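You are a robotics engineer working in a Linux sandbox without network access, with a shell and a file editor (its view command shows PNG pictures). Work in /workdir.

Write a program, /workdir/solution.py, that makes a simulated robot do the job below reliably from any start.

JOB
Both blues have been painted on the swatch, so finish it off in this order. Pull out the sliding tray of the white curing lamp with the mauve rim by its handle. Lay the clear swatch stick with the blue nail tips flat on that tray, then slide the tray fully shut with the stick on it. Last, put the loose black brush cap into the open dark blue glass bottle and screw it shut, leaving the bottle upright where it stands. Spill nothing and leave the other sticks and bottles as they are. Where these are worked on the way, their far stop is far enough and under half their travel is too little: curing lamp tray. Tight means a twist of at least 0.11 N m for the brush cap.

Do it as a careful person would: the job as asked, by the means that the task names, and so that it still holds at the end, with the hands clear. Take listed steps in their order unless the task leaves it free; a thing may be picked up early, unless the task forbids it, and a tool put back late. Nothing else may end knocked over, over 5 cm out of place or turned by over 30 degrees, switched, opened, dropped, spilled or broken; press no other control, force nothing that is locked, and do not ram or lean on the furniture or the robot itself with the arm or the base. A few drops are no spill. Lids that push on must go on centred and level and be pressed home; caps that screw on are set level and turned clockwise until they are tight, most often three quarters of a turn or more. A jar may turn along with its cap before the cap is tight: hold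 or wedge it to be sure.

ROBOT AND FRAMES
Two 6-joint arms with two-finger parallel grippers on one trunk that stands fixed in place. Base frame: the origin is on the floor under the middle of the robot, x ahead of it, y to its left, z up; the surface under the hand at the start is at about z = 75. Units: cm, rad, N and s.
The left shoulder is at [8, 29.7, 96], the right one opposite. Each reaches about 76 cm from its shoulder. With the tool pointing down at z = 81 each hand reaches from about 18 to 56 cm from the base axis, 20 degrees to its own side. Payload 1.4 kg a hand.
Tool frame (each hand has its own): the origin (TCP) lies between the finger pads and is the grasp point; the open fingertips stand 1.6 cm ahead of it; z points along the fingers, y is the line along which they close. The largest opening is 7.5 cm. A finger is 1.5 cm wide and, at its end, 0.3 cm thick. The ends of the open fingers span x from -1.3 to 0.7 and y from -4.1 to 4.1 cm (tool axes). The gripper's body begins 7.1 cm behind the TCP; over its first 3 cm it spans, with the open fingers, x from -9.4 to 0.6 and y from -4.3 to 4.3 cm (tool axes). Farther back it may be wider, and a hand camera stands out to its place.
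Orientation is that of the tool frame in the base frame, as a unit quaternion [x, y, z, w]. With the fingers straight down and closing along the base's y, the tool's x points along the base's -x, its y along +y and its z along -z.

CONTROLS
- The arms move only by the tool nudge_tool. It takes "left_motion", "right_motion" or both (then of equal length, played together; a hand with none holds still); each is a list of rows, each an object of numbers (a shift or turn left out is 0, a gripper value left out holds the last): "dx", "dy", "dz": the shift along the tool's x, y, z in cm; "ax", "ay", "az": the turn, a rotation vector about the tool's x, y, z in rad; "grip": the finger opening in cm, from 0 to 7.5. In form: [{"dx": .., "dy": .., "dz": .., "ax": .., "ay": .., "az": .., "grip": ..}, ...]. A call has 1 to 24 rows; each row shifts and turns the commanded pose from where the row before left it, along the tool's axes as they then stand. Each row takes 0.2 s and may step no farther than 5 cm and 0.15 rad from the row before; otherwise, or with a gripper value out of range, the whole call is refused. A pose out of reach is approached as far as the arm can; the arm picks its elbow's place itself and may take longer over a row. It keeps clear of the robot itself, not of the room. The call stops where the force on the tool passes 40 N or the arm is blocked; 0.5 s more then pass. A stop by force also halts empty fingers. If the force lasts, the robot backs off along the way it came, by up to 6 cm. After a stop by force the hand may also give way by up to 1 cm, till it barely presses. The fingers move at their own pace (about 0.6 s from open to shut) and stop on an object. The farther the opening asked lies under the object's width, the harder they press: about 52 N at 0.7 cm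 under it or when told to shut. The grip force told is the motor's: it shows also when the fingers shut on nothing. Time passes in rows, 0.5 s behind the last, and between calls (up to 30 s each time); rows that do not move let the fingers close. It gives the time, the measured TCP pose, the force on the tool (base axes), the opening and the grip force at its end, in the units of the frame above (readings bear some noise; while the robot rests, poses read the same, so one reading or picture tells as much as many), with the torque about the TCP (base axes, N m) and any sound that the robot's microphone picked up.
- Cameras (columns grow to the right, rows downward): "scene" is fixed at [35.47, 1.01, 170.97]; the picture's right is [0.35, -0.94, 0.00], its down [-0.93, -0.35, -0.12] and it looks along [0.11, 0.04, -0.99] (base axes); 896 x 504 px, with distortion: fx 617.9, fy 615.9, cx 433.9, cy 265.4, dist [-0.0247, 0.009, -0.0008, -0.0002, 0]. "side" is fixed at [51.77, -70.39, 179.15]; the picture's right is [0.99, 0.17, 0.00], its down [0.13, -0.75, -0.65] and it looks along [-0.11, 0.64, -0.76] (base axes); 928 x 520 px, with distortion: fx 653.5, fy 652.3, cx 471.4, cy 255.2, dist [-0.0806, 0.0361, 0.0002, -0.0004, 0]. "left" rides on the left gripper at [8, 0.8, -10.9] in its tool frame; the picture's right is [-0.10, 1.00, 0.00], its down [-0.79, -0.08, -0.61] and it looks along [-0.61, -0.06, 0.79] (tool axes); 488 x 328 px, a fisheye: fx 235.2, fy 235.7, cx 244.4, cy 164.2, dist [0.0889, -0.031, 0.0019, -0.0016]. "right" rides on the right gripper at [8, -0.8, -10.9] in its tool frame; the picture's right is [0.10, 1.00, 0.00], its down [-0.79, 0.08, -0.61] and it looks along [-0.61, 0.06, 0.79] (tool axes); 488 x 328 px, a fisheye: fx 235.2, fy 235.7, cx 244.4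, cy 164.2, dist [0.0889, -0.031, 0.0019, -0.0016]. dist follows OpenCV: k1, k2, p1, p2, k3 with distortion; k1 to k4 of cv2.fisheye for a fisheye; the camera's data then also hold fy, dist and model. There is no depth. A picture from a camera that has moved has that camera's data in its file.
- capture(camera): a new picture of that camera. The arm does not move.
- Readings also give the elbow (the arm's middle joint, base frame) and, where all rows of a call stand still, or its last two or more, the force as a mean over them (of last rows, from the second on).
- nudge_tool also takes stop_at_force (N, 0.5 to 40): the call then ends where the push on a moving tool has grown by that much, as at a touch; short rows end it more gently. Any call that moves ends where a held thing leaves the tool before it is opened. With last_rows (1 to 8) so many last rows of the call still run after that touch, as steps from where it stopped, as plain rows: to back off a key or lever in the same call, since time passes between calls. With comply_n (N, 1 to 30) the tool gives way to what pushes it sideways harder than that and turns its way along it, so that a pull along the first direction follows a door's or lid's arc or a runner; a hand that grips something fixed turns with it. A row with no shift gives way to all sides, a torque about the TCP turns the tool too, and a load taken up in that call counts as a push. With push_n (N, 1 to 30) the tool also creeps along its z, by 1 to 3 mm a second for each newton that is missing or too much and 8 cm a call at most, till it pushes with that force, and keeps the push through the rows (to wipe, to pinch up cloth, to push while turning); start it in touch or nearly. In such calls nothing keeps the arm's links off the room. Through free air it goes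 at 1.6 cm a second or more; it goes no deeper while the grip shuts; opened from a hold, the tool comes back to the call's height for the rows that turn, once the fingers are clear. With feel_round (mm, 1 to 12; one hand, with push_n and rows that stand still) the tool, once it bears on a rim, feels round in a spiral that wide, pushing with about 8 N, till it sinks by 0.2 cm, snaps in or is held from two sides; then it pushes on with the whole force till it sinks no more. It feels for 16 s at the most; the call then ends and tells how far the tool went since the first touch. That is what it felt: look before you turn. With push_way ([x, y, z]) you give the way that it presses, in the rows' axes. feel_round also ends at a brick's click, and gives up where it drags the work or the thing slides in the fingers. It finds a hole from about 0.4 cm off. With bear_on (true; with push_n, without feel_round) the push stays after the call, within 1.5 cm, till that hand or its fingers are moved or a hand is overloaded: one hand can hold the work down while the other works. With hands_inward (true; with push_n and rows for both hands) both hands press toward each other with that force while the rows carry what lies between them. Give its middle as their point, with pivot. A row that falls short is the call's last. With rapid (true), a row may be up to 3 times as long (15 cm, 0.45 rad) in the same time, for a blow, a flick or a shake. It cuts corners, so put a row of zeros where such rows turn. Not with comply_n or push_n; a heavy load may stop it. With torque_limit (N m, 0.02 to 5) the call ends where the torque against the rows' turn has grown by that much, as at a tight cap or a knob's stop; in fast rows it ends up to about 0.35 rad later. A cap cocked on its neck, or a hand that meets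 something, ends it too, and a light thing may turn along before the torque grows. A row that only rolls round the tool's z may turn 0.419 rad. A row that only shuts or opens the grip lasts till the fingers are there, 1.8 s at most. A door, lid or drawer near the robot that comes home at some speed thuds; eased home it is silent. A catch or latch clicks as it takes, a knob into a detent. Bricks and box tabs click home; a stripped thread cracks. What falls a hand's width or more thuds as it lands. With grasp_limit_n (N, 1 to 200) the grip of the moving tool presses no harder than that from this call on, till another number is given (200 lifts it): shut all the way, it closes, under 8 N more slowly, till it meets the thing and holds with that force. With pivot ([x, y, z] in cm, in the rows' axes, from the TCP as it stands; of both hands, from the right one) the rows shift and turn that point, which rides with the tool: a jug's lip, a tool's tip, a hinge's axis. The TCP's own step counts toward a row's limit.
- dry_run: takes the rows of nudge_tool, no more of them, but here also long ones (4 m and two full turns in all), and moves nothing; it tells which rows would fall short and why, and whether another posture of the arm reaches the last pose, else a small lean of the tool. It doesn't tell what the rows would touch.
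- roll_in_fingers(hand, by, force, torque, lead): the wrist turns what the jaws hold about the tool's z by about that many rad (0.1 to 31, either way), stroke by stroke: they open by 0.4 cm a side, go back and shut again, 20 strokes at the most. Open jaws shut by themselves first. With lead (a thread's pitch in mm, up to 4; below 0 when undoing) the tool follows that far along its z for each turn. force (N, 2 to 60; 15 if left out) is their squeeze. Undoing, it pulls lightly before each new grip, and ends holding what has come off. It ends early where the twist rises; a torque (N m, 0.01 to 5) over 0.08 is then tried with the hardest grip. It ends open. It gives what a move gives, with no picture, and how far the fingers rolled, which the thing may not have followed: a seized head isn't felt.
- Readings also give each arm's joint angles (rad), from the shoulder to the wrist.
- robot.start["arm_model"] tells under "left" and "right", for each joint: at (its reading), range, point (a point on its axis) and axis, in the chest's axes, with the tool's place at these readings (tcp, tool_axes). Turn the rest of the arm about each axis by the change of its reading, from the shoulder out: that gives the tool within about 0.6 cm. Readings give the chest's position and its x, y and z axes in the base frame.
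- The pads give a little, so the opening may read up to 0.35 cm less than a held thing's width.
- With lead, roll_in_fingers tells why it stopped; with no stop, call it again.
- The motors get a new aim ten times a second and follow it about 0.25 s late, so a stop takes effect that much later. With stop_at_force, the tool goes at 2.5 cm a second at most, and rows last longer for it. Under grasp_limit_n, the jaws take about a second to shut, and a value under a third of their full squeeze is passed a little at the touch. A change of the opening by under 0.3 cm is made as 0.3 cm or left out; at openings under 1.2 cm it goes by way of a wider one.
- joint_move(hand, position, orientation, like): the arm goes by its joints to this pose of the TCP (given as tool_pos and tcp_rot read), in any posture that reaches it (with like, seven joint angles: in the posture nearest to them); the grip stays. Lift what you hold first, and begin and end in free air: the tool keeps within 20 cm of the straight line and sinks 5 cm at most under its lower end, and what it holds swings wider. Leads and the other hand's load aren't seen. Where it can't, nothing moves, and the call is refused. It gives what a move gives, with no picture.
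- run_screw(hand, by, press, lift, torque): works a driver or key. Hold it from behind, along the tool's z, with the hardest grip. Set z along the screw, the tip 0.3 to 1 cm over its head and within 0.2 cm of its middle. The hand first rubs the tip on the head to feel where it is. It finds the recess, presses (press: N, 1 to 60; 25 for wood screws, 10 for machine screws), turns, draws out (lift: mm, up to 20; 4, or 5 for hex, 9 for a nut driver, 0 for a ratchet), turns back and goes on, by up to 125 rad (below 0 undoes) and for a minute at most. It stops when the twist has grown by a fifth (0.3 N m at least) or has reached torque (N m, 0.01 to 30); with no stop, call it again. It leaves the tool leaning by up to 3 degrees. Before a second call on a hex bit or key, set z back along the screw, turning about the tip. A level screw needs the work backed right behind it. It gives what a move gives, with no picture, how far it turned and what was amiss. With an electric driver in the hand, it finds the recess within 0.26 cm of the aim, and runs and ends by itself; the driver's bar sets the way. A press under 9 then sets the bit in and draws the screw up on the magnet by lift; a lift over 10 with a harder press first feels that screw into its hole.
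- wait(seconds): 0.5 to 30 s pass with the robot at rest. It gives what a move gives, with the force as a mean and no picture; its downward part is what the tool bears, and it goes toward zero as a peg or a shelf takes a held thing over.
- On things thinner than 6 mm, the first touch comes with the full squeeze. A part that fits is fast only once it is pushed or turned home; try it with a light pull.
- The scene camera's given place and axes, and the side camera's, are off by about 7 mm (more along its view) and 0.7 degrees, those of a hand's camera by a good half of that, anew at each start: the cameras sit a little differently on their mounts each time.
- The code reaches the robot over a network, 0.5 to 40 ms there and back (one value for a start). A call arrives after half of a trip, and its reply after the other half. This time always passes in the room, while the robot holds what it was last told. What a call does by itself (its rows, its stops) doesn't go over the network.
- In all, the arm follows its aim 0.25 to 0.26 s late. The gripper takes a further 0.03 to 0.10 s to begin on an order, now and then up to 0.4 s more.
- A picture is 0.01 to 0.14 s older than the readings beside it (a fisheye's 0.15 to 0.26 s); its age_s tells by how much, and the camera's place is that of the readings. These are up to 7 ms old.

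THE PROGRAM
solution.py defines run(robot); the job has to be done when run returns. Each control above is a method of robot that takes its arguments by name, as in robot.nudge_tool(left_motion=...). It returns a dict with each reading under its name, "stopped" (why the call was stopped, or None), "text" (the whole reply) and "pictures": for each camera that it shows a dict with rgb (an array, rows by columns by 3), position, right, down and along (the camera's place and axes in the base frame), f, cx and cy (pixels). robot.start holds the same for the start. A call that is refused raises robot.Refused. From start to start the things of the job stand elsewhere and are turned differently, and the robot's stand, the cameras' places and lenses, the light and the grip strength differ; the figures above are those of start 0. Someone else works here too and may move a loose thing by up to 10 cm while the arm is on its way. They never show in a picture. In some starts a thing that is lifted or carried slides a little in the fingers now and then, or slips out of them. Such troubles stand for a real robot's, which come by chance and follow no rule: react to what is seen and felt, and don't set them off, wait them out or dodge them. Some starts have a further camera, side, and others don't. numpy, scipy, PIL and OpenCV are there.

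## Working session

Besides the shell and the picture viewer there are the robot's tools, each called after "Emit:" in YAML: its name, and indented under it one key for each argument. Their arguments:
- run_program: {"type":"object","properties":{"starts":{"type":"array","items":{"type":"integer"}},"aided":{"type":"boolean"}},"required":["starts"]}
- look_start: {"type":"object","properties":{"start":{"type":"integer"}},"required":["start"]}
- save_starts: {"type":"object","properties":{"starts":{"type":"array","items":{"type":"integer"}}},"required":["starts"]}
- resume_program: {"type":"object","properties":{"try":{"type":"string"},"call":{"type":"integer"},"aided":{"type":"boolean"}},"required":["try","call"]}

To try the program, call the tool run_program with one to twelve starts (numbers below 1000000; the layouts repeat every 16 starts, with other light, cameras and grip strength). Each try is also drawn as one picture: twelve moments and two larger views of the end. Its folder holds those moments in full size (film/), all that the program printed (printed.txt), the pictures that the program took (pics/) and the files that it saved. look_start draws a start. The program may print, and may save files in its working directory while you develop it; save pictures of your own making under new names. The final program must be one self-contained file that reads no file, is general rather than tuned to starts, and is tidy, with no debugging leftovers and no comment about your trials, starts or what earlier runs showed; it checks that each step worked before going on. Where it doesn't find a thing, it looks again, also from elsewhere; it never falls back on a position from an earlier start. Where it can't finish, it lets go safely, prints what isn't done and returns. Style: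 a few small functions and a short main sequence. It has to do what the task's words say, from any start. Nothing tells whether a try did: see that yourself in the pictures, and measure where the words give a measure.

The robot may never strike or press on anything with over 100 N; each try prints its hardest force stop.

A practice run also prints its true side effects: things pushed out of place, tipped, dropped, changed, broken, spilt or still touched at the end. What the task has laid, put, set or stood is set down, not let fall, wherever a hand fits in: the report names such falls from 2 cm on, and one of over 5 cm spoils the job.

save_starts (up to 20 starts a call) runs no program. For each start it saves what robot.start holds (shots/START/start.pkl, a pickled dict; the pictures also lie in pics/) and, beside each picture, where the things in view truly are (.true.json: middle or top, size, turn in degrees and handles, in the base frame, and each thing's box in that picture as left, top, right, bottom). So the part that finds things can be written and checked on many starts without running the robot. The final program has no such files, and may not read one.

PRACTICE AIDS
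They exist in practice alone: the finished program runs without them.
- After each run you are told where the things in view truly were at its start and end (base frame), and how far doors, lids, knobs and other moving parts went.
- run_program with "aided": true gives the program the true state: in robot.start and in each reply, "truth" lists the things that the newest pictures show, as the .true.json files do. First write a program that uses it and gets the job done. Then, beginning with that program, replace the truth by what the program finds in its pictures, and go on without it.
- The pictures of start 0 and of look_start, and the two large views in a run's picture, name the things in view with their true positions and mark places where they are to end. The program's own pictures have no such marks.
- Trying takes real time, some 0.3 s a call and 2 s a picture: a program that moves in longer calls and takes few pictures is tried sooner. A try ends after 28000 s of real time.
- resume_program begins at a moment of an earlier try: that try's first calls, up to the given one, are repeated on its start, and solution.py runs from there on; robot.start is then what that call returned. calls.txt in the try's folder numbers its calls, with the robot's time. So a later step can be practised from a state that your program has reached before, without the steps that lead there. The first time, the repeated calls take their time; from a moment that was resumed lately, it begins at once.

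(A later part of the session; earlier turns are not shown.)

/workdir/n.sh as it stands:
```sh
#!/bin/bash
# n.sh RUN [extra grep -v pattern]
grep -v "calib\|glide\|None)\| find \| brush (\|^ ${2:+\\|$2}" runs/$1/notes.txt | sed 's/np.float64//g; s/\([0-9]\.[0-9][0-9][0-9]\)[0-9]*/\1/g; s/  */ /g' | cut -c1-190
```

```bash
cd /workdir; for s in 9 6 316 3; do echo == $s; ./n.sh 056_start$s 'bear\|lower\|settle\|sight\|touch\|hold\|held \[\|slow\|approach\|pulled\|LAMP\|laid' | cut -c1-130 ; done; echo == 45;  ./n.sh 056_start45 'bear\|lower\|settle\|sight\|touch\|hold\|held \[\|slow' | cut -c1-150
```

```text
== 9
160 took 1.02 8.4 [-0.01 -0.02 0.03]
178 STICK flipped [36.7, 23.1, 75.2] yaw 110.0 tilt 0
197 took 0.88 2.3 [-0.19 -0.07 -0.01]
209 STICK flipped [43.7, 28.0, 75.2] yaw 107.0 tilt 0
228 took 1.16 21.5 [-0.09 -0.06 -0.12]
230 STOP nudge_tool stopped in row 3 (left hand): the held thing left the tool; the commanded pose is now the measured one
230 
252 STICK offered [43.6, 28.0, 75.2] yaw 107.0 tilt 0 [75.0, 75.4]
253 passed 4.5 0.71 0.71 0.0 [-0.19 -0.18 -0.93] [-0.16 -0.25 -0.79]
256 STICK passed [43.6, 28.0, 75.2] yaw 107.0 tilt 0 [75.0, 75.4]
271 STICK flipped [43.6, 28.0, 75.2] yaw 107.0 tilt 0
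290 took 1.16 21.8 [-0.11 -0.02 -0.11]
292 STOP nudge_tool stopped in row 2 (left hand): the held thing left the tool; the commanded pose is now the measured one
292 
315 STICK offered [43.6, 28.0, 75.2] yaw 107.0 tilt 0 [75.0, 75.4]
316 passed 4.5 0.71 0.65 0.1 [-0.25 -0.11 -0.91] [-0.19 -0.16 -0.78]
319 STICK passed [43.6, 28.0, 75.2] yaw 107.0 tilt 0 [75.0, 75.4]
334 STICK flipped [43.6, 28.0, 75.2] yaw 107.0 tilt 0
357 face 0.868 0.0
366 took 1.16 21.6 [-0.18 -0.07 -0.02]
382 on bed 0.824 5.086 11.669 -5.573 5.169 122.0
382 face 0.824 0.0
439 KEY heard thud
== 6
160 took 1.13 20.6 [ 0.12 0.07 -0.02]
162 STOP nudge_tool stopped in row 1 (left hand): the held thing left the tool; the commanded pose is now the measured one
162 
178 STICK flipped [36.2, 28.8, 75.2] yaw -70.0 tilt 0
197 took 0.94 3.2 [-0.18 -0.17 0. ]
209 STICK flipped [28.2, 31.0, 75.2] yaw -69.0 tilt 0
229 took 1.13 20.2 [ 0.19 -0.15 0.13]
231 STOP nudge_tool stopped in row 2 (left hand): the held thing left the tool; the commanded pose is now the measured one
231 
255 STICK offered [28.2, 30.8, 75.2] yaw -69.0 tilt 0 [75.0, 75.4]
256 passed 4.5 0.74 0.59 0.0 [-0.22 -0.02 -1.08] [-0.28 -0.14 -1.14]
259 STICK passed [28.2, 30.8, 75.2] yaw -69.0 tilt 0 [75.0, 75.4]
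274 STICK flipped [28.2, 30.8, 75.2] yaw -69.0 tilt 0
294 took 1.13 20.7 [0.13 0.04 0.11]
298 STOP nudge_tool stopped in row 8 (left hand): the held thing left the tool; the commanded pose is now the measured one
298 KEY heard thud
298 
303 FAILED the left arm met something on its way
308 STICK flipped [34.1, 17.8, 75.2] yaw 118.0 tilt 0
331 face 0.879 0.0
340 took 1.13 16.1 [-0.08 -0.23 0.06]
357 on bed 0.833 5.211 11.888 -5.382 5.302 122.0
357 face 0.833 0.0
413 KEY heard thud
== 316
77 took 1.13 24.2 [-0.02 -0.32 -0.12]
191 took 1.15 17.6 [-0.15 -0.23 -0.09]
194 STOP nudge_tool stopped in row 4 (left hand): the held thing left the tool; the commanded pose is now the measured one
194 
199 FAILED the left arm met something on its way
204 STICK flipped [37.2, 20.3, 75.2] yaw 112.0 tilt 0
223 took 1.15 19.0 [ 0.06 -0.24 -0.08]
248 STICK offered [52.4, 0.5, 95.6] yaw 179.0 tilt 90 [94.8, 96.4]
249 passed 4.5 1.13 1.04 28.6 [0.07 0.05 0.39] [0.08 0.03 0.41]
252 STICK passed [52.4, 0.5, 95.7] yaw 179.0 tilt 90 [94.9, 96.4]
276 STICK flipped [32.2, 10.6, 75.2] yaw -90.0 tilt 169
299 face 0.796 0.753
318 took 1.13 16.3 [-0.13 -0.01 -0.04]
343 STICK offered [52.3, 0.4, 95.4] yaw 0.0 tilt 80 [94.7, 96.1]
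344 passed -4.5 1.13 0.97 33.3 [-0.1 0.03 0.07] [ 0.18 -0.1 0.11]
347 STICK passed [52.3, 0.4, 95.4] yaw 0.0 tilt 80 [94.7, 96.1]
389 face 0.873 0.0
398 took 1.13 24.0 [-0.12 -0.01 0.07]
415 on bed 0.854 4.592 10.508 -5.507 5.617 118.5
415 face 0.854 0.0
== 3
159 took 1.15 24.1 [ 0.11 -0.24 0.01]
177 STICK flipped [37.1, 28.6, 75.2] yaw -70.0 tilt 0
196 took 1.15 24.4 [-0.11 -0.01 -0.05]
221 STICK offered [52.4, 0.4, 95.0] yaw -1.0 tilt 90 [94.3, 95.6]
222 passed -4.5 1.15 1.01 30.3 [ 0.01 0.08 -0.14] [ 0.17 -0.03 -0.08]
225 STICK passed [52.3, 0.5, 95.2] yaw -1.0 tilt 90 [94.4, 95.9]
249 STICK flipped [31.8, 10.6, 75.2] yaw 90.0 tilt 169
272 face 0.822 0.669
291 took 1.13 24.4 [ 0.02 -0. 0.16]
316 STICK offered [52.3, 0.5, 95.5] yaw 180.0 tilt 102 [94.7, 96.3]
317 passed 4.5 1.13 0.99 30.1 [0.05 0.1 0.28] [ 0.08 -0.03 0.23]
320 STICK passed [52.3, 0.5, 95.5] yaw 180.0 tilt 102 [94.7, 96.3]
362 face 0.860 0.0
371 took 1.15 24.2 [-0.12 -0.11 0.08]
388 on bed 0.873 5.125 13.392 -4.635 4.874 -49.5
388 face 0.873 0.0
445 KEY heard thud
== 45
68 approach swatch stick 0.881 [ 44.45 18.42 75. 121. ] [ 44.37 18.42 75. 121. ]
77 took 1.12 28.1 [ 0.06 -0.23 0. ]
80 laid [37.99 20.28 75.09] [-2.7 -0.3 6.4]
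102 pulled -0.129
154 LAMP all 12.26 [[49.4, 9.6, 75.9]] [-1.0, 0.01, -0.04]
171 pulled 11.980
181 approach swatch stick 0.881 [ 37. 23.37 75. 110. ] [ 36.92 23.37 75. 110. ]
190 took 1.12 28.2 [ 0.25 -0.16 0.06]
196 STOP nudge_tool stopped in row 10 (left hand): the held thing left the tool; the commanded pose is now the measured one
196 
201 FAILED the stick can't be passed between the hands
206 STICK flipped [42.7, 4.1, 75.2] yaw 156.0 tilt 169
226 approach swatch stick 0.835 [ 42.59 4.21 75. 157. ] [ 42.5 4.13 75. 157.5 ]
235 took 0.88 0.9 [-0.14 -0.02 0.08]
253 pulled 12.060
300 KEY heard thud
304 LAMP all -0.0 [[61.9, 9.6, 76.5]] [-1.0, 0.02, 0.0]
321 pulled -0.129
336 approach swatch stick 0.839 [ 42.5 4.33 75. 160.5 ] [ 42.46 4.29 75. 160.5 ]
345 took 1.15 29.8 [ 0.07 -0.08 0.09]
348 laid [37.29 20.59 75.08] [-4.6 0.8 7.6]
370 pulled -0.129
423 LAMP all 12.16 [[49.7, 9.9, 76.0]] [-1.0, 0.02, -0.03]
440 pulled 11.982
450 approach swatch stick 0.791 [ 36.38 23.46 75. 111. ] [ 36.17 23.54 75. 112. ]
450 face 0.791 0.630
460 approach swatch stick 0.809 [ 36.38 23.58 75. 111. ] [ 36.17 23.54 75. 112. ]
469 took 1.12 27.0 [-0.12 -0.15 0.07]
494 STICK offered [52.7, 0.1, 95.5] yaw -180.0 tilt 72 [94.7, 96.3]
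495 STOP nudge_tool stopped in row 1 (left hand): the held thing left the tool; the commanded pose is now the measured one
495 
495 passed 4.5 0.91 0.59 0.0 [ 0.28 -0.01 0.47] [ 0.47 -0.09 0.64]
498 STICK passed [52.5, 0.5, 95.8] yaw 109.0 tilt 7 [94.9, 96.7]
500 KEY heard thud
536 pulled 12.022
587 LAMP all -0.0 [[62.5, 9.5, 76.5]] [-1.0, 0.02, 0.0]
604 pulled -0.168
748 FAILED the hand can't get at the stick
940 FAILED the hand can't get at the stick
1132 FAILED the hand can't get at the stick
```

View /workdir/runs/056_start45/film.png

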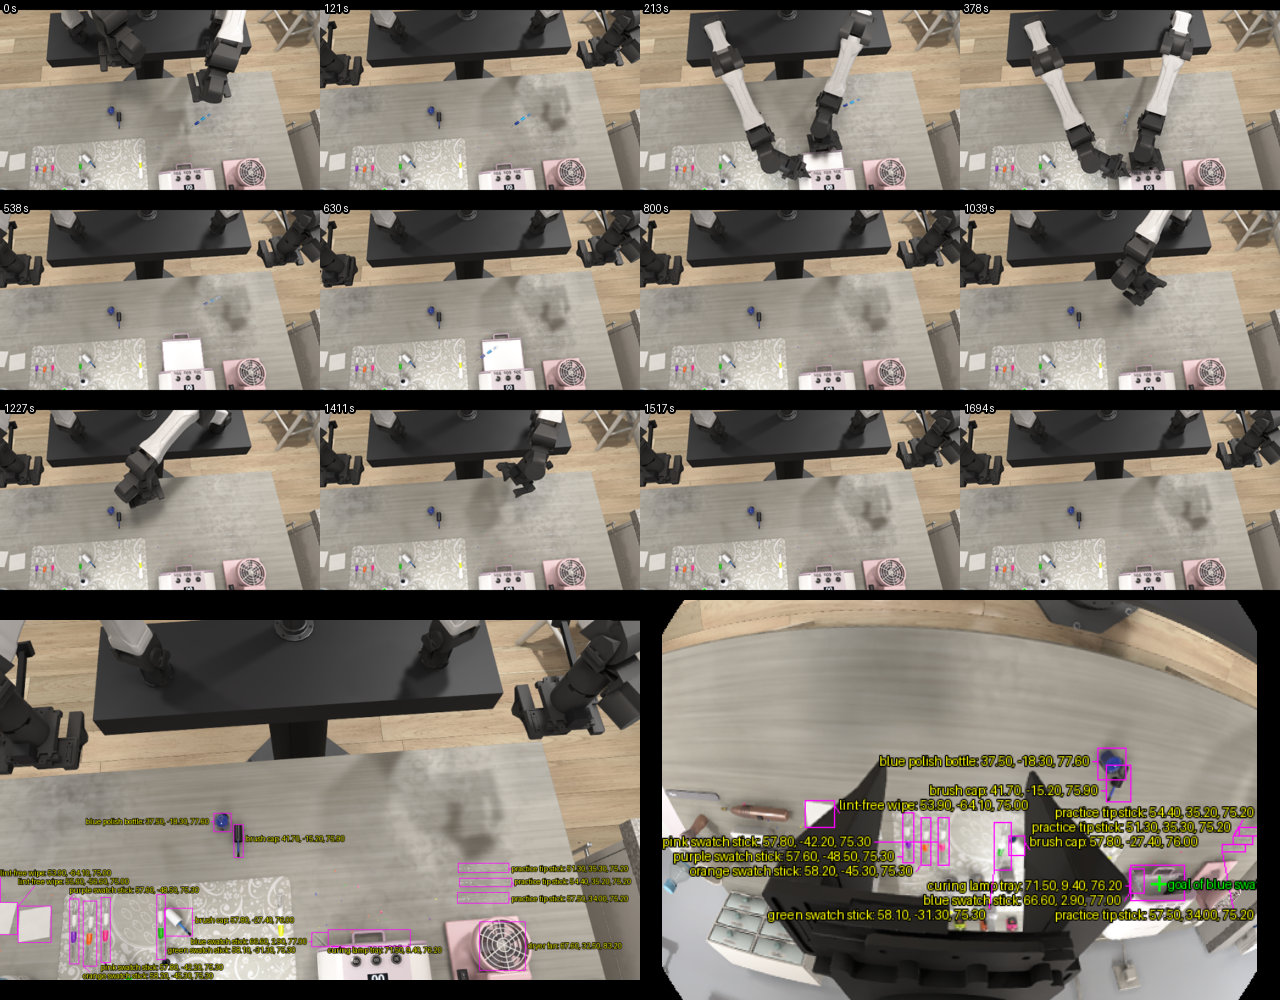

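```bash
cd /workdir && cat dev/job1.py
```

```text
# ---------------------------------------------------------------- taking up and laying down

def view(arm, target, height, back, yaw, pitch, aside=0):
    """The tool's pose that has its camera `height` over a target and `back` from it, with the hand turned `aside`."""
    pose = tool_pose([0, 0, 0], yaw + aside, pitch)
    return shifted(pose, target[:3] + height * UP - back * heading(yaw) - (pose @ arm.camera)[:3, 3])


def overlook(arm, grasp, place):
    """A pose over a grasp, tilted back until the hand's camera has the thing's place well in view."""
    for tilt in np.arange(0, 0.9, 0.06):
        pose = raised(grasp @ frame([0, 0, 0], turn([0, tilt, 0])))
        _, down, ahead = apply(np.linalg.inv(pose @ arm.camera), place[:3])
        if down > -0.54 * ahead:
            break
    return pose


def spine(thing, place):
    """Points along a lying thing."""
    return apply(stand(place), slab(np.linspace(*thing.ends, 9), (0,), (0.2,)))


def grasps(bench, arm, thing, place, pitches, skews):
    """The free ways to take a lying thing by its sides, fingertips on the ground; roomy and square ones first."""
    for skew, room, along, pitch, flip in product(skews, (1.6, 0.5), thing.grips, pitches, thing.flips):
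        corner = TIP if pitch >= 0 else TIP - [1.1, 0, 0]
        pose = tool_pose(place[:3] + along * heading(place[3]), place[3] + flip + skew, pitch, corner)
        pose = shifted(pose, -0.4 * np.sign(pitch) * heading(place[3] + flip + skew))
        if bench.free(arm, [overlook(arm, pose, place), shifted(pose, 2.5 * UP), pose], hull(thing.width + room)):
            yield pose


def carries(bench, arm, thing, place, pitches, skews, goals):
    """The free ways to move a lying thing to one of the goals: the tool's poses to take it and to lay it."""
    for grasp in grasps(bench, arm, thing, place, pitches, skews):
        load = np.vstack([hull(thing.width + 0.5), apply(np.linalg.inv(grasp), spine(thing, place))])
        for goal in goals:
            end = stand(goal) @ np.linalg.inv(stand(place)) @ grasp
            way_back, way_there = [end, raised(end)], [*lifted(thing, grasp, end), end]
            if bench.free(arm, way_back, hull(thing.width + 1.6)) and bench.free(arm, way_there, load):
                yield grasp, end


def lifted(thing, grasp, end):
    """The poses over `grasp` and `end` between which a thing is carried."""
    step = end[2, 3] - grasp[2, 3]
    lift = 0.0 if thing.slides and abs(step) < 0.5 else 2.0
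    return shifted(grasp, (max(step, 0) + lift) * UP), shifted(end, (max(-step, 0) + lift) * UP)


def approach(bench, arm, thing, plan):
    """Bring a hand over a thing until a new look shows it where `plan` had it. Gives the plan's poses, or None."""
    place = bench.lying(thing)
    for _ in range(5):
        if not (poses := plan(place)):
            return None
        arm.grip(7.5)
        arm.travel(above := overlook(arm, poses[0], place))
        score, seen = locate(arm.look(), thing.shape, place, 11)
        note('approach', thing.name, score, seen, place)
        if score < thing.least:
            seen = bench.lying(thing)
            arm.travel(above)
        if np.linalg.norm(spine(thing, seen) - spine(thing, place), axis=1).max() < 0.6:
            return stand(seen) @ np.linalg.inv(stand(place)) @ poses[0], *poses[1:]
        place = seen
    raise Failed(f"the {thing.name} doesn't show the same place twice")


def holds(arm, thing):
    return abs(arm.read("opening") - thing.width + 0.1) < 0.3 and arm.read("grasp_force") > 5


def take(arm, thing, grasp):
    """Set the fingertips on the ground beside a thing and close them on it. True if they hold it."""
    arm.grip(thing.width + 1.6)
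    arm.move(shifted(grasp, 2.5 * UP))
    arm.glide(shifted(grasp, 0.5 * UP))
    arm.move(shifted(grasp, -0.2 * UP), 0.25)
    arm.bear(2)
    note('touch', apply(arm.pose(), TIP) - apply(grasp, TIP), arm.read('force'))
    arm.grip(thing.width - 0.33)
    note('took', arm.read('opening'), arm.read('grasp_force'), apply(arm.pose(), TIP) - apply(grasp, TIP))
    return holds(arm, thing)


def let_go(arm, thing):
    """Set down what the hand still holds, open it and lift it away."""
    if holds(arm, thing):
        arm.bear(0)
        arm.lower(6)
        note('laid', apply(arm.pose(), TIP), arm.read('force'))
    arm.grip(thing.width + 1.6)
    arm.bear(0)
    arm.move(shifted(arm.true_pose(arm.aim), 3 * UP))
    arm.rise()
    arm.grip(7.5)


def carry(arm, thing, grasp, end):
    """Take a thing at one pose and lay it down at another."""
    over_grasp, over_end = lifted(thing, grasp, end)
    try:
        if not take(arm, thing, grasp):
            return
        if over_end[2, 3] < end[2, 3] + 0.5:
            arm.move(shifted(end, -0.2 * UP), 1.2)
        elif arm.bear(0) and arm.move(over_grasp, 1.2) and arm.move(over_end, 1.2) and holds(arm, thing):
            arm.glide(shifted(end, 0.6 * UP))
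    finally:
        let_go(arm, thing)


def make_room(bench, arm, thing, goals):
    """Move a thing from where it can't be taken the right way to a free spot. False if the hand can't get at it."""
    def plan(place):
        return next(carries(bench, arm, thing, place, (20, 13, -10, -22, -33, 35), (0, 20, -20), goals), None)

    if poses := approach(bench, arm, thing, plan):
        carry(arm, thing, *poses)
    return bool(poses)


# ---------------------------------------------------------------- the tray and the stick

def sight(arm, name, shape, places, reach):
    """Look at a part of the lamp from in front, at each place where it may be. Gives its place."""
    for yaw, place in product((-15, 0, -30), places):
        poses = [view(arm, place, 20, back, place[3] + yaw, 34) for back in (15, 18, 21)]
        arm.travel(next((pose for pose in poses if arm.posture(pose) is not None), poses[-1]))
        score, seen = locate(arm.look(), shape, place, reach, 10)
        note('sight', name, score, seen)
        if score > 0.63:
            return seen
    raise Failed(f"the {name} can't be found")


def measure_tray(bench):
    """Look where the lamp stands and how far its tray is out. Gives the handle's place."""
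    bench.lamp = sight(bench.left, "lamp's rim", RIM_SHAPE, [bench.lamp, bench.by_lamp(-6, 0, 0)], 6)
    places = [bench.by_lamp(-out, 0, 0) for out in (bench.pulled, 6, 0, 12)]
    handle = sight(bench.left, "tray's handle", HANDLE_SHAPE, places, 3.5)
    score, rim = locate(bench.left.picture, RIM_SHAPE, bench.lamp, 2, 10)
    if score > 0.7:     # seen together, the two have the same error
        bench.lamp = rim
    bench.lamp[3] = handle[3]
    bench.pulled = (bench.lamp - handle)[:3] @ heading(handle[3])
    note('pulled', bench.pulled)
    return handle


@contextmanager
def holding_lamp(bench):
    """Bear down on the lamp's top with the right hand, beside the buttons, so that the lamp stays where it is."""
    arm = bench.right
    poses = [tool_pose(bench.by_lamp(5.2 + bench.dragged(), -6.4, 9.2)[:3], yaw, 69, TIP) for yaw in (62, 55, 48, 40)]
    pose = next((pose for pose in poses if arm.reaches([raised(pose), pose])), poses[-1])
    arm.grip(0, 10)
    try:
        arm.travel(shifted(pose, 2 * UP))
        arm.glide(pose)
        if not arm.bear(9):
            raise Failed("the lamp can't be held")
        note('hold', apply(arm.pose(), TIP), apply(arm.pose(), TIP) - apply(pose, TIP), arm.read('force'))
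        yield
        note('held', apply(arm.pose(), TIP), arm.read('force'))
    finally:
        bench.left.relax()
        arm.relax()
        arm.park()
        arm.grip(7.5)


def slide_tray(bench, handle, out):
    """Take the handle by its two ends and slide the tray until it is `out` cm out, or shut and pushed home."""
    arm, way = bench.left, bench.pulled - out
    depth, force, beyond = (1.0, 6.5, -0.3) if out else (0.7, 2, max(bench.dragged(), 1))

    def at(x, z=0.0):
        return tool_pose(apply(stand(handle), [x + depth, 0, z + 0.5]), handle[3], 41, TIP)

    arm.travel(at(-4.5, 1.5))
    try:
        arm.glide(at(-2.5, 0.7), lag=2)
        arm.glide(at(0))
        if abs(arm.grip(0, 40) - 6.5) < 0.25:
            with holding_lamp(bench):
                arm.bear(force)
                if arm.glide(at(np.sign(way) * max(abs(way) - 1.2, 0)), 0.7, 2.5, 4.5):
                    arm.glide(at(way + beyond), 0.3, 1.5, 4.5)
                lampstate(bench, 'all')
    finally:
        arm.grip(7.5)
        arm.move(shifted(arm.pose(), -2.5 * heading(handle[3]) + UP))


def move_tray(bench, out, least, most):
    """Slide the tray to `out`, until it is seen to stand from `least` to `most` cm out."""
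    for _ in range(4):
        handle = measure_tray(bench)
        if least < bench.pulled < most:
            return
        slide_tray(bench, handle, out)
        bench.pulled = out
    raise Failed("the tray doesn't slide all the way")


def shift_stick(bench):
    """Move the stick to a free spot. Where the open tray keeps it from there, the tray is shut first."""
    goals = [np.array([x, bench.lamp[1] + 14, TABLE, yaw]) for x in (36, 32) for yaw in (-70, 110, -90, 90)]
    before = spine(STICK, bench.find(STICK))
    make_room(bench, bench.left, STICK._replace(grips=(*STICK.grips, 5.5, -5.5), slides=True), goals)
    if np.linalg.norm(spine(STICK, bench.find(STICK)) - before, axis=1).max() > 3:
        return
    if bench.pulled < 2:
        raise Failed("the hand can't get at the stick")
    move_tray(bench, 0, -1, 2)
    shift_stick(bench)


def in_the_way(bench):
    """Whether the stick lies on or close to the strip that the tray runs over."""
    x, y, _ = bench.from_lamp(spine(STICK, bench.find(STICK)))
    return np.any((x > -PULL - 2.5) & (abs(y) < 9.3))


def open_tray(bench):
    """Pull the tray out, with the stick out of its way."""
    for _ in range(4):
        if bench.loaded or not in_the_way(bench):
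            return move_tray(bench, PULL, PULL - 1.7, PULL + 2)
        shift_stick(bench)
    raise Failed("the stick stays in the tray's way")


def stick_plan(bench, place):
    """How to carry the stick onto the bed. None if it can't be taken so, or would catch under the tray when lifted."""
    if place[2] == TABLE and bench.over_tray(spine(STICK, place), 0.6).any():
        return None
    spots = (9.3, -50), (9.3, -40), (8.2, -56), (7.4, -62), (9.3, -30)
    goals = [bench.by_lamp(x - bench.pulled, 0, BED, yaw + flip) for x, yaw in spots for flip in (0, 180)]
    return next(carries(bench, bench.left, STICK, place, (35,), (0,), goals), None)


def face_down(picture, near):
    """Whether a picture shows the stick near a place with its painted face down, so that the navy tip looks pale."""
    score, place = locate(picture, STICK.shape, [*near[:3], 0], 7)
    tip = apply(stand(place), slab(np.linspace(-1.9, -0.5, 8), (0,), (0.35,)))
    note('face', score, picture.sample(picture.colours["pale"], tip[None]).mean())
    return score > STICK.least and picture.sample(picture.colours["pale"], tip[None]).mean() > 0.3


def offered(side, along, back):
    """A hand's pose at the stick that is held on its edge between the hands. The left hand's side is 1."""
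    return frame([52, 0, 95], turn([-side * np.pi / 2, 0, 0])) @ tool_pose([along, 0, back], 0, 13, TIP)


def aloft(arm):
    """The pose from which a hand swings onto its side, high enough for the stick to clear everything."""
    side = np.sign(arm.points[0, 1])
    return tool_pose([36, 14 * side, 95], -60 * side, 13, TIP)


def hand_over(left, right, along):
    """Pass the stick, held `along` ahead of its middle, to the right hand, which takes it from its other face."""
    right.grip(3.5)
    for arm, pose in ((left, offered(1, along, 0)), (right, offered(-1, 0, 5))):
        angles = arm.solve(pose, Arm.POINTING_INWARD)
        if angles is None or not arm.swing(angles):
            raise Failed("the stick can't be passed between the hands")
    if right.glide(shifted(offered(-1, 0, -1.1), gap(offered(1, along, 0), left.pose())[0])):
        ts('offered')
        right.grip(STICK.width - 0.5)
    note('passed', along, left.read('opening'), right.read('opening'), right.read('grasp_force'), gap(offered(1, along, 0), left.pose())[0], gap(offered(-1, 0, -1.1), right.pose())[0]); ts('passed')
    (left if holds(right, STICK) else right).back_off(3.5, 5)


def turning_plan(bench, place):
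    """How to take the stick by its handle for passing it on, and how far ahead of its middle that is."""
    for grasp in grasps(bench, bench.left, STICK._replace(grips=(-4.5,)), place, (13,), (0,)):
        return grasp, np.copysign(4.5, heading(place[3]) @ grasp[:3, 0])


def turn_over(bench):
    """Take the stick with the left hand, and lay it down on its other face with the right one."""
    left, right = bench.left, bench.right
    if not (plan := approach(bench, left, STICK, lambda place: turning_plan(bench, place))):
        return shift_stick(bench)
    grasp, along = plan
    try:
        if take(left, STICK, grasp) and left.bear(0):
            left.travel(aloft(left))
            hand_over(left, right, along)
    finally:
        empty, holder, rest = right, left, grasp
        if holds(right, STICK):
            empty, holder, rest = left, right, tool_pose([32, 10, TABLE], 90, 13, TIP)
        empty.park()
        if holds(holder, STICK):
            holder.travel(aloft(holder))
            holder.travel(shifted(rest, 1.5 * UP))
        let_go(holder, STICK)


def on_tray(bench):
    """Whether the left hand's camera sees the whole stick lie face up on the tray's bed."""
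    arm, bed = bench.left, bench.by_lamp(9.3 - bench.pulled, 0, BED)
    arm.travel(view(arm, bed, 21, 21, bed[3] - 15, 26))
    score, place = locate(arm.look(), STICK.shape, bed, 7)
    x, y, _ = bench.from_lamp(spine(STICK, place))
    note('on bed', score, (x + bench.pulled).min(), (x + bench.pulled).max(), y.min(), y.max(), place[3])
    within = np.all((abs(x + bench.pulled - 10.4) < 7.3) & (abs(y) < 7.5))
    return score > STICK.least and within and not face_down(arm.picture, bed)


def lay_stick(bench):
    """Open the tray and carry the stick onto it, until it is seen to lie there."""
    for _ in range(6):
        open_tray(bench)
        if not bench.loaded:
            if not (poses := approach(bench, bench.left, STICK, lambda place: stick_plan(bench, place))):
                shift_stick(bench)
                continue
            if face_down(bench.left.picture, apply(poses[0], TIP)):
                turn_over(bench)
                continue
            carry(bench.left, STICK, *poses)
        bench.loaded = on_tray(bench)
        if bench.loaded:
            return
    raise Failed("the stick doesn't get onto the tray")


def shut_tray(bench):
    """Push the tray home, and look that the stick wasn't left outside."""
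    move_tray(bench, 0, -1, 0.1)
    place = spot(STICK, [bench.overview()])
    if place is not None and not bench.over_tray(place):
        bench.loaded = False
        raise Failed("the stick has come off the tray")


def load_lamp(bench):
    lay_stick(bench)
    shut_tray(bench)
```

```bash
cd /workdir && cat dev/core.py dev/main.py && cat final.py b.sh && wc -l dev/{core,calib,see,bench,job1,job2,main}.py
```

```text
"""Cure a swatch stick in the lamp's tray, then screw the brush cap onto its bottle."""
from contextlib import contextmanager
from itertools import islice, product
from typing import NamedTuple

import cv2
import numpy as np
from scipy.optimize import least_squares
from scipy.spatial.transform import Rotation

TABLE = 75.0
ABOVE_ALL = 86.5        # nothing on the table stands this high
UP = np.array([0.0, 0.0, 1.0])
TIP = np.array([0.4, 0.0, 1.6])     # the fingers' end, in the tool frame


class Failed(Exception):
    """A step can't be finished."""


# ---------------------------------------------------------------- geometry

def turn(vector):
    return Rotation.from_rotvec(vector).as_matrix()


def turn_of(matrix):
    return Rotation.from_matrix(matrix).as_rotvec()


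def frame(place, axes=np.eye(3)):
    pose = np.eye(4)
    pose[:3, :3], pose[:3, 3] = axes, place
    return pose


def apply(pose, points):
    return np.asarray(points, float) @ pose[:3, :3].T + pose[:3, 3]


def shifted(pose, shift):
    return frame(pose[:3, 3] + shift, pose[:3, :3])


def heading(yaw):
    return np.array([np.cos(np.radians(yaw)), np.sin(np.radians(yaw)), 0.0])


def tool_pose(place, yaw=0.0, pitch=0.0, point=(0, 0, 0)):
    """The tool with its `point` at `place`, the fingers leaning from straight down toward `yaw` by `pitch` degrees."""
    axes = turn([0, 0, np.radians(yaw)]) @ turn([0, -np.radians(pitch), 0]) @ np.diag([-1.0, 1.0, -1.0])
    return frame(np.asarray(place, float) - axes @ point, axes)


def hull(opening):
    """Points all over a hand and its camera, in the tool frame."""
    end, root = opening / 2 + 0.3, opening / 2 + 2.5
    edges = [((0.4, end, 1.6), (0.3, root, -5)), ((-0.7, end, 1.6), (-8.7, root, -5)),
             ((0.3, root, -5), (0.6, 4.3, -10)), ((-9.4, 4.3, -7), (-9.4, 4.3, -12)),
             ((0.6, 1, -12), (12, 2.5, -9.5)), ((12, 2.5, -9.5), (12, 2.5, -14))]
    return np.vstack([np.linspace(*edge, 12) * [1, side, 1] for edge in edges for side in (-1, 0, 1)])


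def raised(pose):
    """A pose of the tool, lifted until the hand clears everything on the table."""
    return shifted(pose, UP * max(0.0, ABOVE_ALL - apply(pose, hull(7.5))[:, 2].min()))


def gap(a, b):
    """The shift and the turn, in base axes, that lead from pose a to pose b."""
    return b[:3, 3] - a[:3, 3], turn_of(b[:3, :3] @ a[:3, :3].T)


def line(a, b, step=2.5):
    """Poses on the straight way from a to b, without a."""
    shift, spin = gap(a, b)
    count = int(max(np.linalg.norm(shift) / step, np.linalg.norm(spin) / 0.12)) + 1
    return [frame(a[:3, 3] + shift * t, turn(spin * t) @ a[:3, :3]) for t in np.arange(1, count + 1) / count]


def route(poses, step=2.5):
    return [pose for a, b in zip(poses, poses[1:]) for pose in line(a, b, step)]


# ---------------------------------------------------------------- cameras

class Picture:
    """A picture with its lens. `pose` is the best known place of the camera."""

    def __init__(self, data):
        self.rgb = data["rgb"]
        self.pose = self.told = frame(data["position"], np.array([data["right"], data["down"], data["along"]]).T)
        self.focal = np.array([data["f"], data.get("fy", data["f"])])
        self.middle = np.array([data["cx"], data["cy"]])
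        self.fisheye = data.get("model") == "fisheye"
        self.dist = np.array(data.get("dist", [0.0] * 5), float)
        self.clear = np.ones(self.rgb.shape[:2], np.float32)

    def bend(self, angle):
        return angle * np.polyval([*self.dist[3::-1], 1.0], angle ** 2)

    def project(self, points):
        x, y, z = np.moveaxis((np.asarray(points) - self.pose[:3, 3]) @ self.pose[:3, :3], -1, 0)
        if self.fisheye:
            radius = np.hypot(x, y) + 1e-9
            scale = self.bend(np.minimum(np.arctan2(radius, z), 1.4)) / radius
            return np.stack([x * scale, y * scale], -1) * self.focal + self.middle
        k1, k2, p1, p2, k3 = self.dist
        x, y = (np.clip(v / np.maximum(z, 1e-3), -1.2, 1.2) for v in (x, y))
        square = x * x + y * y
        scale = 1 + square * (k1 + square * (k2 + square * k3)) + 2 * (p1 * y + p2 * x)
        return np.stack([x * scale + p2 * square, y * scale + p1 * square], -1) * self.focal + self.middle

    def rays(self, pixels):
        """Where pixels of a hand camera look, in the camera's axes."""
        flat = (pixels - self.middle) / self.focal
        radius = np.linalg.norm(flat, axis=-1, keepdims=True) + 1e-9
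        angles = np.linspace(0, 1.4, 500)
        angle = np.interp(radius, self.bend(angles), angles)
        return np.concatenate([flat / radius * np.sin(angle), np.cos(angle)], -1)

    def hit(self, rays, height):
        """Where rays of this camera meet a level plane."""
        ways = rays @ self.pose[:3, :3].T
        return self.pose[:3, 3] + ways * (height - self.pose[2, 3]) / np.minimum(ways[..., 2:], -0.02)

    def sample(self, image, points):
        """The values of an image of this camera at a 2-d array of points in the room; 0 outside it."""
        return cv2.remap(image, self.project(points).astype(np.float32), None, cv2.INTER_LINEAR)


# ---------------------------------------------------------------- arms

class Arm:
    """One arm. Its poses are true poses: the readings, corrected by what the calibration found."""

    JOINTS = [0, 1, 3, 4, 5, 6]
    FRICTION = np.radians([0.2, 0.8, 0.48, 0.35, 0.38, 0.3])    # how far each joint trails its command
    PLAY = np.radians([0.12, 0.09, 0.08, 0, 0, 0.04])           # how far each link trails its motor
    STIFFNESS = np.array([80, 80, 80, 10, 10, 10]) * 100.0      # N cm for each rad that a joint's command leads
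    SAG = np.array([0, 1.4, 0.0, 9.5, 3.0, 0]) * 1e-4           # rad for each cm of the hand's lever
    MOST_LEAD = 7.9                                             # cm that a command may lead the tool
    RUN_UP = np.radians([1.5, -3, -2, 3, 1.5, 1.5])             # from a pose to one a little above it
    POINTING_INWARD = np.radians([10, 50, 105, -65, 25, 90])    # a posture with the hand level, on its side
    SPREAD = np.r_[0.005, 0.009, 0.006, [0.06] * 3,             # the likely size of each error in assume()
                   0.2, 0.35, 0.12, 0.35, 0.35, 0.6, [0.006] * 3]

    def __init__(self, robot, side):
        self.robot, self.side, self.reply, self.pair = robot, side, robot.start, [self]
        model = robot.start["arm_model"][side]
        chest = frame(robot.start["chest position"], np.array(robot.start["chest axes"]).T)
        self.zero, limits, points, axes = (np.take(model[key], self.JOINTS, 0)
                                           for key in ("at", "range", "point", "axis"))
        self.low, self.high = limits[:, 0] + [0.06, 0.06, 0.37, 0.06, 0.06, 0.06], limits[:, 1] - 0.06
        self.points, self.axes = apply(chest, points), axes @ chest[:3, :3].T
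        self.axes /= np.linalg.norm(self.axes, axis=1, keepdims=True)
        self.tool = chest @ frame(model["tcp"], turn(turn_of(np.array(model["tool_axes"]).T)))
        self.picture = Picture(robot.start["pictures"][side])       # the latest one from the hand's camera
        self.mount, self.clear = np.linalg.inv(self.told_pose()) @ self.picture.told, self.picture.clear
        self.assume(np.zeros(15))
        self.way = np.zeros(6)          # the way that each joint last went, from -1 to 1
        self.reset()

    def reset(self):
        """Note that the command is the measured pose."""
        self.aim = self.command = self.angles()
        self.force = self.lead = 0.0    # how hard the tool is to bear down, and the joints' lead that does it

    def assume(self, errors):
        """Take on joint offsets, the tool's miss in the first posture, and the camera's shift and turn on its mount."""
        self.offsets, miss, shift, spin = np.split(errors, [6, 9, 12])
        self.shift = miss + self.tool[:3, 3] - self.chain(self.zero + self.slack(self.zero))[0][:3, 3]
        self.camera = self.mount @ frame(shift, turn(spin))

    def read(self, name):
        return np.array(self.reply[f"{self.side}_{name}"], float)

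    def angles(self):
        """The joint angles, refined by the tool's pose, which is told more finely."""
        angles = self.read("joint angles")[self.JOINTS]
        for _ in range(2):
            angles = angles + self.step(angles, self.told_pose(), 30)[0]
        return angles

    def told_pose(self):
        return frame(self.read("tool_pos"), Rotation.from_quat(self.read("tcp_rot")).as_matrix())

    def chain(self, angles):
        """The tool's pose by the arm's model, and a point on each joint's axis with that axis."""
        pose, points, axes = np.eye(4), np.zeros((6, 3)), np.zeros((6, 3))
        for i, spin in enumerate(turn(self.axes * (angles - self.zero)[:, None])):
            points[i], axes[i] = apply(pose, self.points[i]), pose[:3, :3] @ self.axes[i]
            pose = pose @ frame(self.points[i] - spin @ self.points[i], spin)
        return pose @ self.tool, points, axes

    def slack(self, angles):
        """How far each link stands from its joint's reading."""
        pose, points, axes = self.chain(angles)
        lever = apply(pose, [-4, 0, -10]) - points
        return self.offsets + self.SAG * (lever[:, 0] * axes[:, 1] - lever[:, 1] * axes[:, 0])

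    def true_pose(self, angles, way=0.0):
        return shifted(self.chain(angles + self.slack(angles) - self.PLAY * way)[0], self.shift)

    def pose(self):
        return self.true_pose(self.angles(), self.way)

    def step(self, angles, pose, damping):
        """A change of the model's joint angles toward a pose, and how far that pose is."""
        now, points, axes = self.chain(angles)
        weight = np.array([1, 1, 1, 20, 20, 20.0])
        miss = np.concatenate(gap(now, pose)) * weight
        slope = np.hstack([np.cross(axes, now[:3, 3] - points), axes]) * weight
        return np.linalg.solve(slope @ slope.T + damping * np.eye(6), slope @ miss), np.linalg.norm(miss)

    def solve(self, pose, near):
        """The joint angles next to `near` that give a pose, or None."""
        angles = np.array(near)
        for _ in range(25):
            step, miss = self.step(angles + self.slack(angles), shifted(pose, -self.shift), 0.3)
            if miss < 0.01:
                return angles
            moved = np.clip(angles + step / max(1.0, np.abs(step).max() / 0.6), self.low, self.high)
            if np.abs(moved - angles).max() < 2e-5:
                break
            angles = moved
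        return None

    def posture(self, pose):
        """The joint angles that give a pose with the elbow up, or None."""
        toward = pose[:3, 3] - 22 * pose[:3, 2] - self.points[0]
        swing = np.arctan2(toward[1], toward[0])
        roll = (np.arctan2(pose[1, 1], pose[0, 1]) - np.pi / 2 - swing + np.pi) % (2 * np.pi) - np.pi
        guess = [swing * self.axes[0, 2], 0.7, 1.4, 0.8, 1.57, np.clip(roll * self.axes[5, 2], -1.9, 1.9)]
        return self.solve(pose, guess)

    def trace(self, poses, near):
        """The joint angles along a path, or None where the arm can't follow it."""
        path = []
        for pose in poses:
            angles = self.solve(pose, near)
            if angles is None or np.abs(angles - near).max() > 0.5:
                return None
            path.append(near := angles)
        return path

    def reaches(self, poses):
        """Whether the arm can go through poses with room to spare in every joint."""
        start = self.posture(poses[0])
        path = None if start is None else self.trace(route(poses), start)
        if not path:
            return False
        lowest, highest = np.min(path, axis=0), np.max(path, axis=0)
        return np.all((lowest > self.low + 0.08) & (highest < self.high - 0.08)) and lowest[2] > 0.65

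    def rows(self, commands):
        """The rows that lead the commanded pose through joint angles."""
        rows, last = [], self.chain(self.command)[0]
        for command in commands:
            for pose in line(last, self.chain(command)[0], 4.5):
                step = np.linalg.inv(last) @ pose
                values = np.r_[step[:3, 3], turn_of(step[:3, :3])].tolist()
                rows.append(dict(zip(("dx", "dy", "dz", "ax", "ay", "az"), values)))
                last = pose
        return rows

    def nudge(self, rows, **options):
        """Play rows. True if they were neither stopped nor cut short."""
        for first in range(0, len(rows), 24):
            reply = self.robot.nudge_tool(**{f"{self.side}_motion": rows[first:first + 24]}, **options)
            short = "out of reach" in reply["text"]
            for arm in self.pair:
                arm.reply = reply
                if reply["stopped"] or short and arm is self:
                    arm.reset()
            if reply["stopped"] or short:
                note('short' * short, reply['text'].split('out of reach')[-1][:120] * short)
                return False
        return True

    def bearing(self, angles):
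        """The lead of each joint that has the tool push straight down with its force, or as hard as the arm can."""
        pose, points, axes = self.chain(angles + self.slack(angles))
        slope = np.cross(axes, pose[:3, 3] - points)
        lead = -slope[:, 2] / self.STIFFNESS
        return lead * min(self.force, self.MOST_LEAD / np.linalg.norm(lead @ slope))

    def follow(self, path):
        """Move through joint angles, each command leading by its joint's friction. True if nothing stopped it."""
        commands, command = [], self.command
        for angles in path:
            way, lead = np.clip(self.way + (angles - self.aim) / 0.003, -1, 1), self.bearing(angles)
            command = command + angles - self.aim + self.FRICTION * (way - self.way) + lead - self.lead
            commands.append(command)
            self.aim, self.way, self.lead = angles, way, lead
        rows, self.command = self.rows(commands), command
        return self.nudge(rows)

    def move(self, pose, step=2.5):
        """Go straight to a pose. True if nothing stopped it."""
        path = self.trace(line(self.true_pose(self.aim), pose, step), self.aim)
        if path is None:
            raise Failed(f"the {self.side} arm can't reach there")
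        return self.follow(path)

    def swing(self, angles):
        """Go to joint angles, all joints together."""
        count = int(np.abs(angles - self.aim).max() / 0.07) + 1
        return self.follow(list(np.linspace(self.aim, angles, count + 1)[1:]))

    def above(self, pose):
        """A pose, raised over everything on the table and drawn in as far as the arm's reach asks."""
        inward = (self.points[0] - pose[:3, 3]) * [1, 1, 0]
        for share in (0, 0.04, 0.08, 0.12):
            if self.posture(high := shifted(raised(pose), share * inward)) is not None:
                return high
        raise Failed(f"the {self.side} arm can't reach there")

    def rise(self):
        """Lift the hand over everything on the table: straight up if it can, else by the shoulder."""
        pose = self.true_pose(self.aim)
        if raised(pose)[2, 3] > pose[2, 3] + 0.1:
            try:
                self.move(self.above(pose))
            except Failed:
                self.swing(np.clip(self.aim - [0, 0.25, 0, 0, 0, 0], self.low, self.high))

    def travel(self, pose):
        """Go to a pose in free air, over everything on the table."""
        angles = self.posture(self.above(pose))
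        self.rise()
        if not (self.swing(angles) and self.move(pose)):
            raise Failed(f"the {self.side} arm met something on its way")

    def park(self):
        self.travel(tool_pose([28, 42 * np.sign(self.points[0, 1]), 100]))

    def settle(self, pose):
        """Come down to a pose again and again, all joints moving, making up each miss until the tool is there."""
        angles = self.solve(pose, self.aim)
        if angles is None:
            raise Failed(f"the {self.side} arm can't reach there")
        for _ in range(8):
            self.follow(angles + np.outer([1, 1, 1, 0.67, 0.33, 0, 0, 0], self.RUN_UP))
            miss = gap(self.pose(), pose)[0]
            note('   settle', miss * 10)
            if np.linalg.norm(miss * [1, 1, 0.3]) < 0.07:
                break
            self.aim = self.aim + 0.8 * (self.angles() - self.aim)
        self.aim = angles

    def lower(self, depth):
        """Go straight down in short strokes until something holds the tool back. Gives how far it got."""
        start, top = self.true_pose(self.aim), self.pose()[2, 3]
        for down in np.arange(0.5, depth, 0.5):
            self.move(shifted(start, -down * UP), 0.25)
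            note('   lower', down, gap(start, self.pose())[0], self.read('force'))
            if self.pose()[2, 3] > top - down + 0.45:
                break
        return top - self.pose()[2, 3]

    def glide(self, pose, step=0.5, lag=0.9, load=None):
        """Go to a pose in short steps, making up each step's miss in the next. False if the tool is held back by `lag`.

        With `load`, the tool rests on something, and its height gives way until the upward force reads so much.
        """
        for stop in line(self.true_pose(self.aim), pose, step):
            self.aim = self.aim + 0.7 * (self.angles() - self.aim)
            if load is not None:
                spare = self.MOST_LEAD - step - np.linalg.norm(gap(self.told_pose(), self.chain(self.command)[0])[0])
                deeper = min(0.12 * (load - self.read("force")[2]), spare)
                stop[2, 3] = self.true_pose(self.aim)[2, 3] - np.clip(deeper, -0.7, 0.7)
            moved = self.move(stop)
            note('   glide', gap(self.true_pose(self.aim), self.pose())[0] * 10, self.read('force'))
            if not moved or np.linalg.norm(gap(self.pose(), stop)[0]) > lag:
                return False
        return True

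    def bear(self, force):
        """Bear down with `force` from now on. False if the tool sinks, with nothing under it."""
        top = self.pose()[2, 3]
        while self.force != force:
            self.force = np.clip(force, self.force - 2.3, self.force + 2.3)
            moved = self.follow([self.aim])
            note('   bear', gap(self.true_pose(self.aim), self.pose())[0], np.degrees(gap(self.true_pose(self.aim), self.pose())[1]), self.read('force'), self.read('wrist_torque'), gap(self.chain(self.command)[0], self.told_pose())[0])
            if not moved or self.pose()[2, 3] < top - 2.5:
                return False
        return True

    def relax(self):
        """Take back all push."""
        rows = self.rows(np.linspace(self.command, self.angles(), 5)[1:])
        self.reset()
        self.way = np.zeros(6)
        self.nudge(rows)

    def back_off(self, opening, length):
        """Let go of something that stays where it is, and draw the fingers back along themselves."""
        self.relax()
        self.grip(opening)
        self.move(self.true_pose(self.aim) @ frame([0, 0, -length]))

    def grip(self, opening, force=200):
        """Move the fingers, pressing no harder than `force`, and give them time to get there. Gives their opening."""
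        self.nudge([{"grip": opening}], grasp_limit_n=force)
        if self.read("grasp_force") < 5 and (force < 200 or abs(self.read("opening") - opening) > 0.2):
            note('slow fingers', opening, self.read("opening"))
            self.nudge([{"dz": 0}] * 5)
        return float(self.read("opening"))

    def look(self):
        """A picture from the hand's camera, once the arm is at rest."""
        self.reply = self.robot.wait(seconds=0.7)
        self.picture = picture = Picture(self.robot.capture(camera=self.side)["pictures"][self.side])
        picture.arm, picture.angles, picture.way = self, self.angles(), self.way
        picture.pose, picture.clear = self.pose() @ self.camera, self.clear
        return picture


# ---------------------------------------------------------------- the job

def attempt(bench, step):
    """Try a step up to four times, each time from a fresh look. True if it worked."""
    for _ in range(4):
        try:
            step(bench)
            return True
        except (Failed, bench.robot.Refused) as reason:
            print(f"{step.__name__}: {reason}"); note('FAILED', step.__name__, reason); tr('failed', True)
    return False


def run(robot):
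    bench = Bench(robot)
    steps = {"look over the bench": Bench.survey, "shut the stick into the lamp": load_lamp,
             "put the cap into the bottle": seat_cap, "screw the cap tight": screw_cap}
    for name, step in list(steps.items()):
        note('STEP', name)
        if not attempt(bench, step):
            break
        del steps[name]
    attempt(bench, Bench.park)
    print("Not done: " + ", ".join(steps) if steps else "Done.")
    tr('end', 'scene')
"""Builds the finished solution.py from the parts in dev/, without the development calls."""
import ast, re, sys
src = "".join(open(f"/workdir/dev/{p}.py").read() for p in "core calib see bench job1 job2 main".split())
lines = src.split("\n")
cuts = [n for n in ast.walk(ast.parse(src)) if isinstance(n, ast.Expr) and isinstance(n.value, ast.Call)
        and isinstance(n.value.func, ast.Name) and n.value.func.id in ("note", "keep", "tr", "ts", "lampstate")]
for n in sorted(cuts, key=lambda n: (-n.lineno, -n.col_offset)):
    assert n.lineno == n.end_lineno
    l = lines[n.lineno - 1]
    l = l[:n.col_offset].rstrip().rstrip(";") + l[n.end_col_offset:]
    lines[n.lineno - 1] = l if l.strip() else None
out = "\n".join(l for l in lines if l is not None)
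compile(out, "solution.py", "exec")
open(sys.argv[1] if len(sys.argv) > 1 else "/workdir/solution.py", "w").write(out)
print(len(out.split("\n")), "lines; longest", max(map(len, out.split("\n"))))
#!/bin/bash
cd /workdir; cat $(for p in "$@"; do echo dev/$p.py; done) dev/debug.py > solution.py; python3 -m py_compile solution.py
  417 dev/core.py
  110 dev/calib.py
  141 dev/see.py
  114 dev/bench.py
  348 dev/job1.py
  216 dev/job2.py
   27 dev/main.py
 1373 total
```

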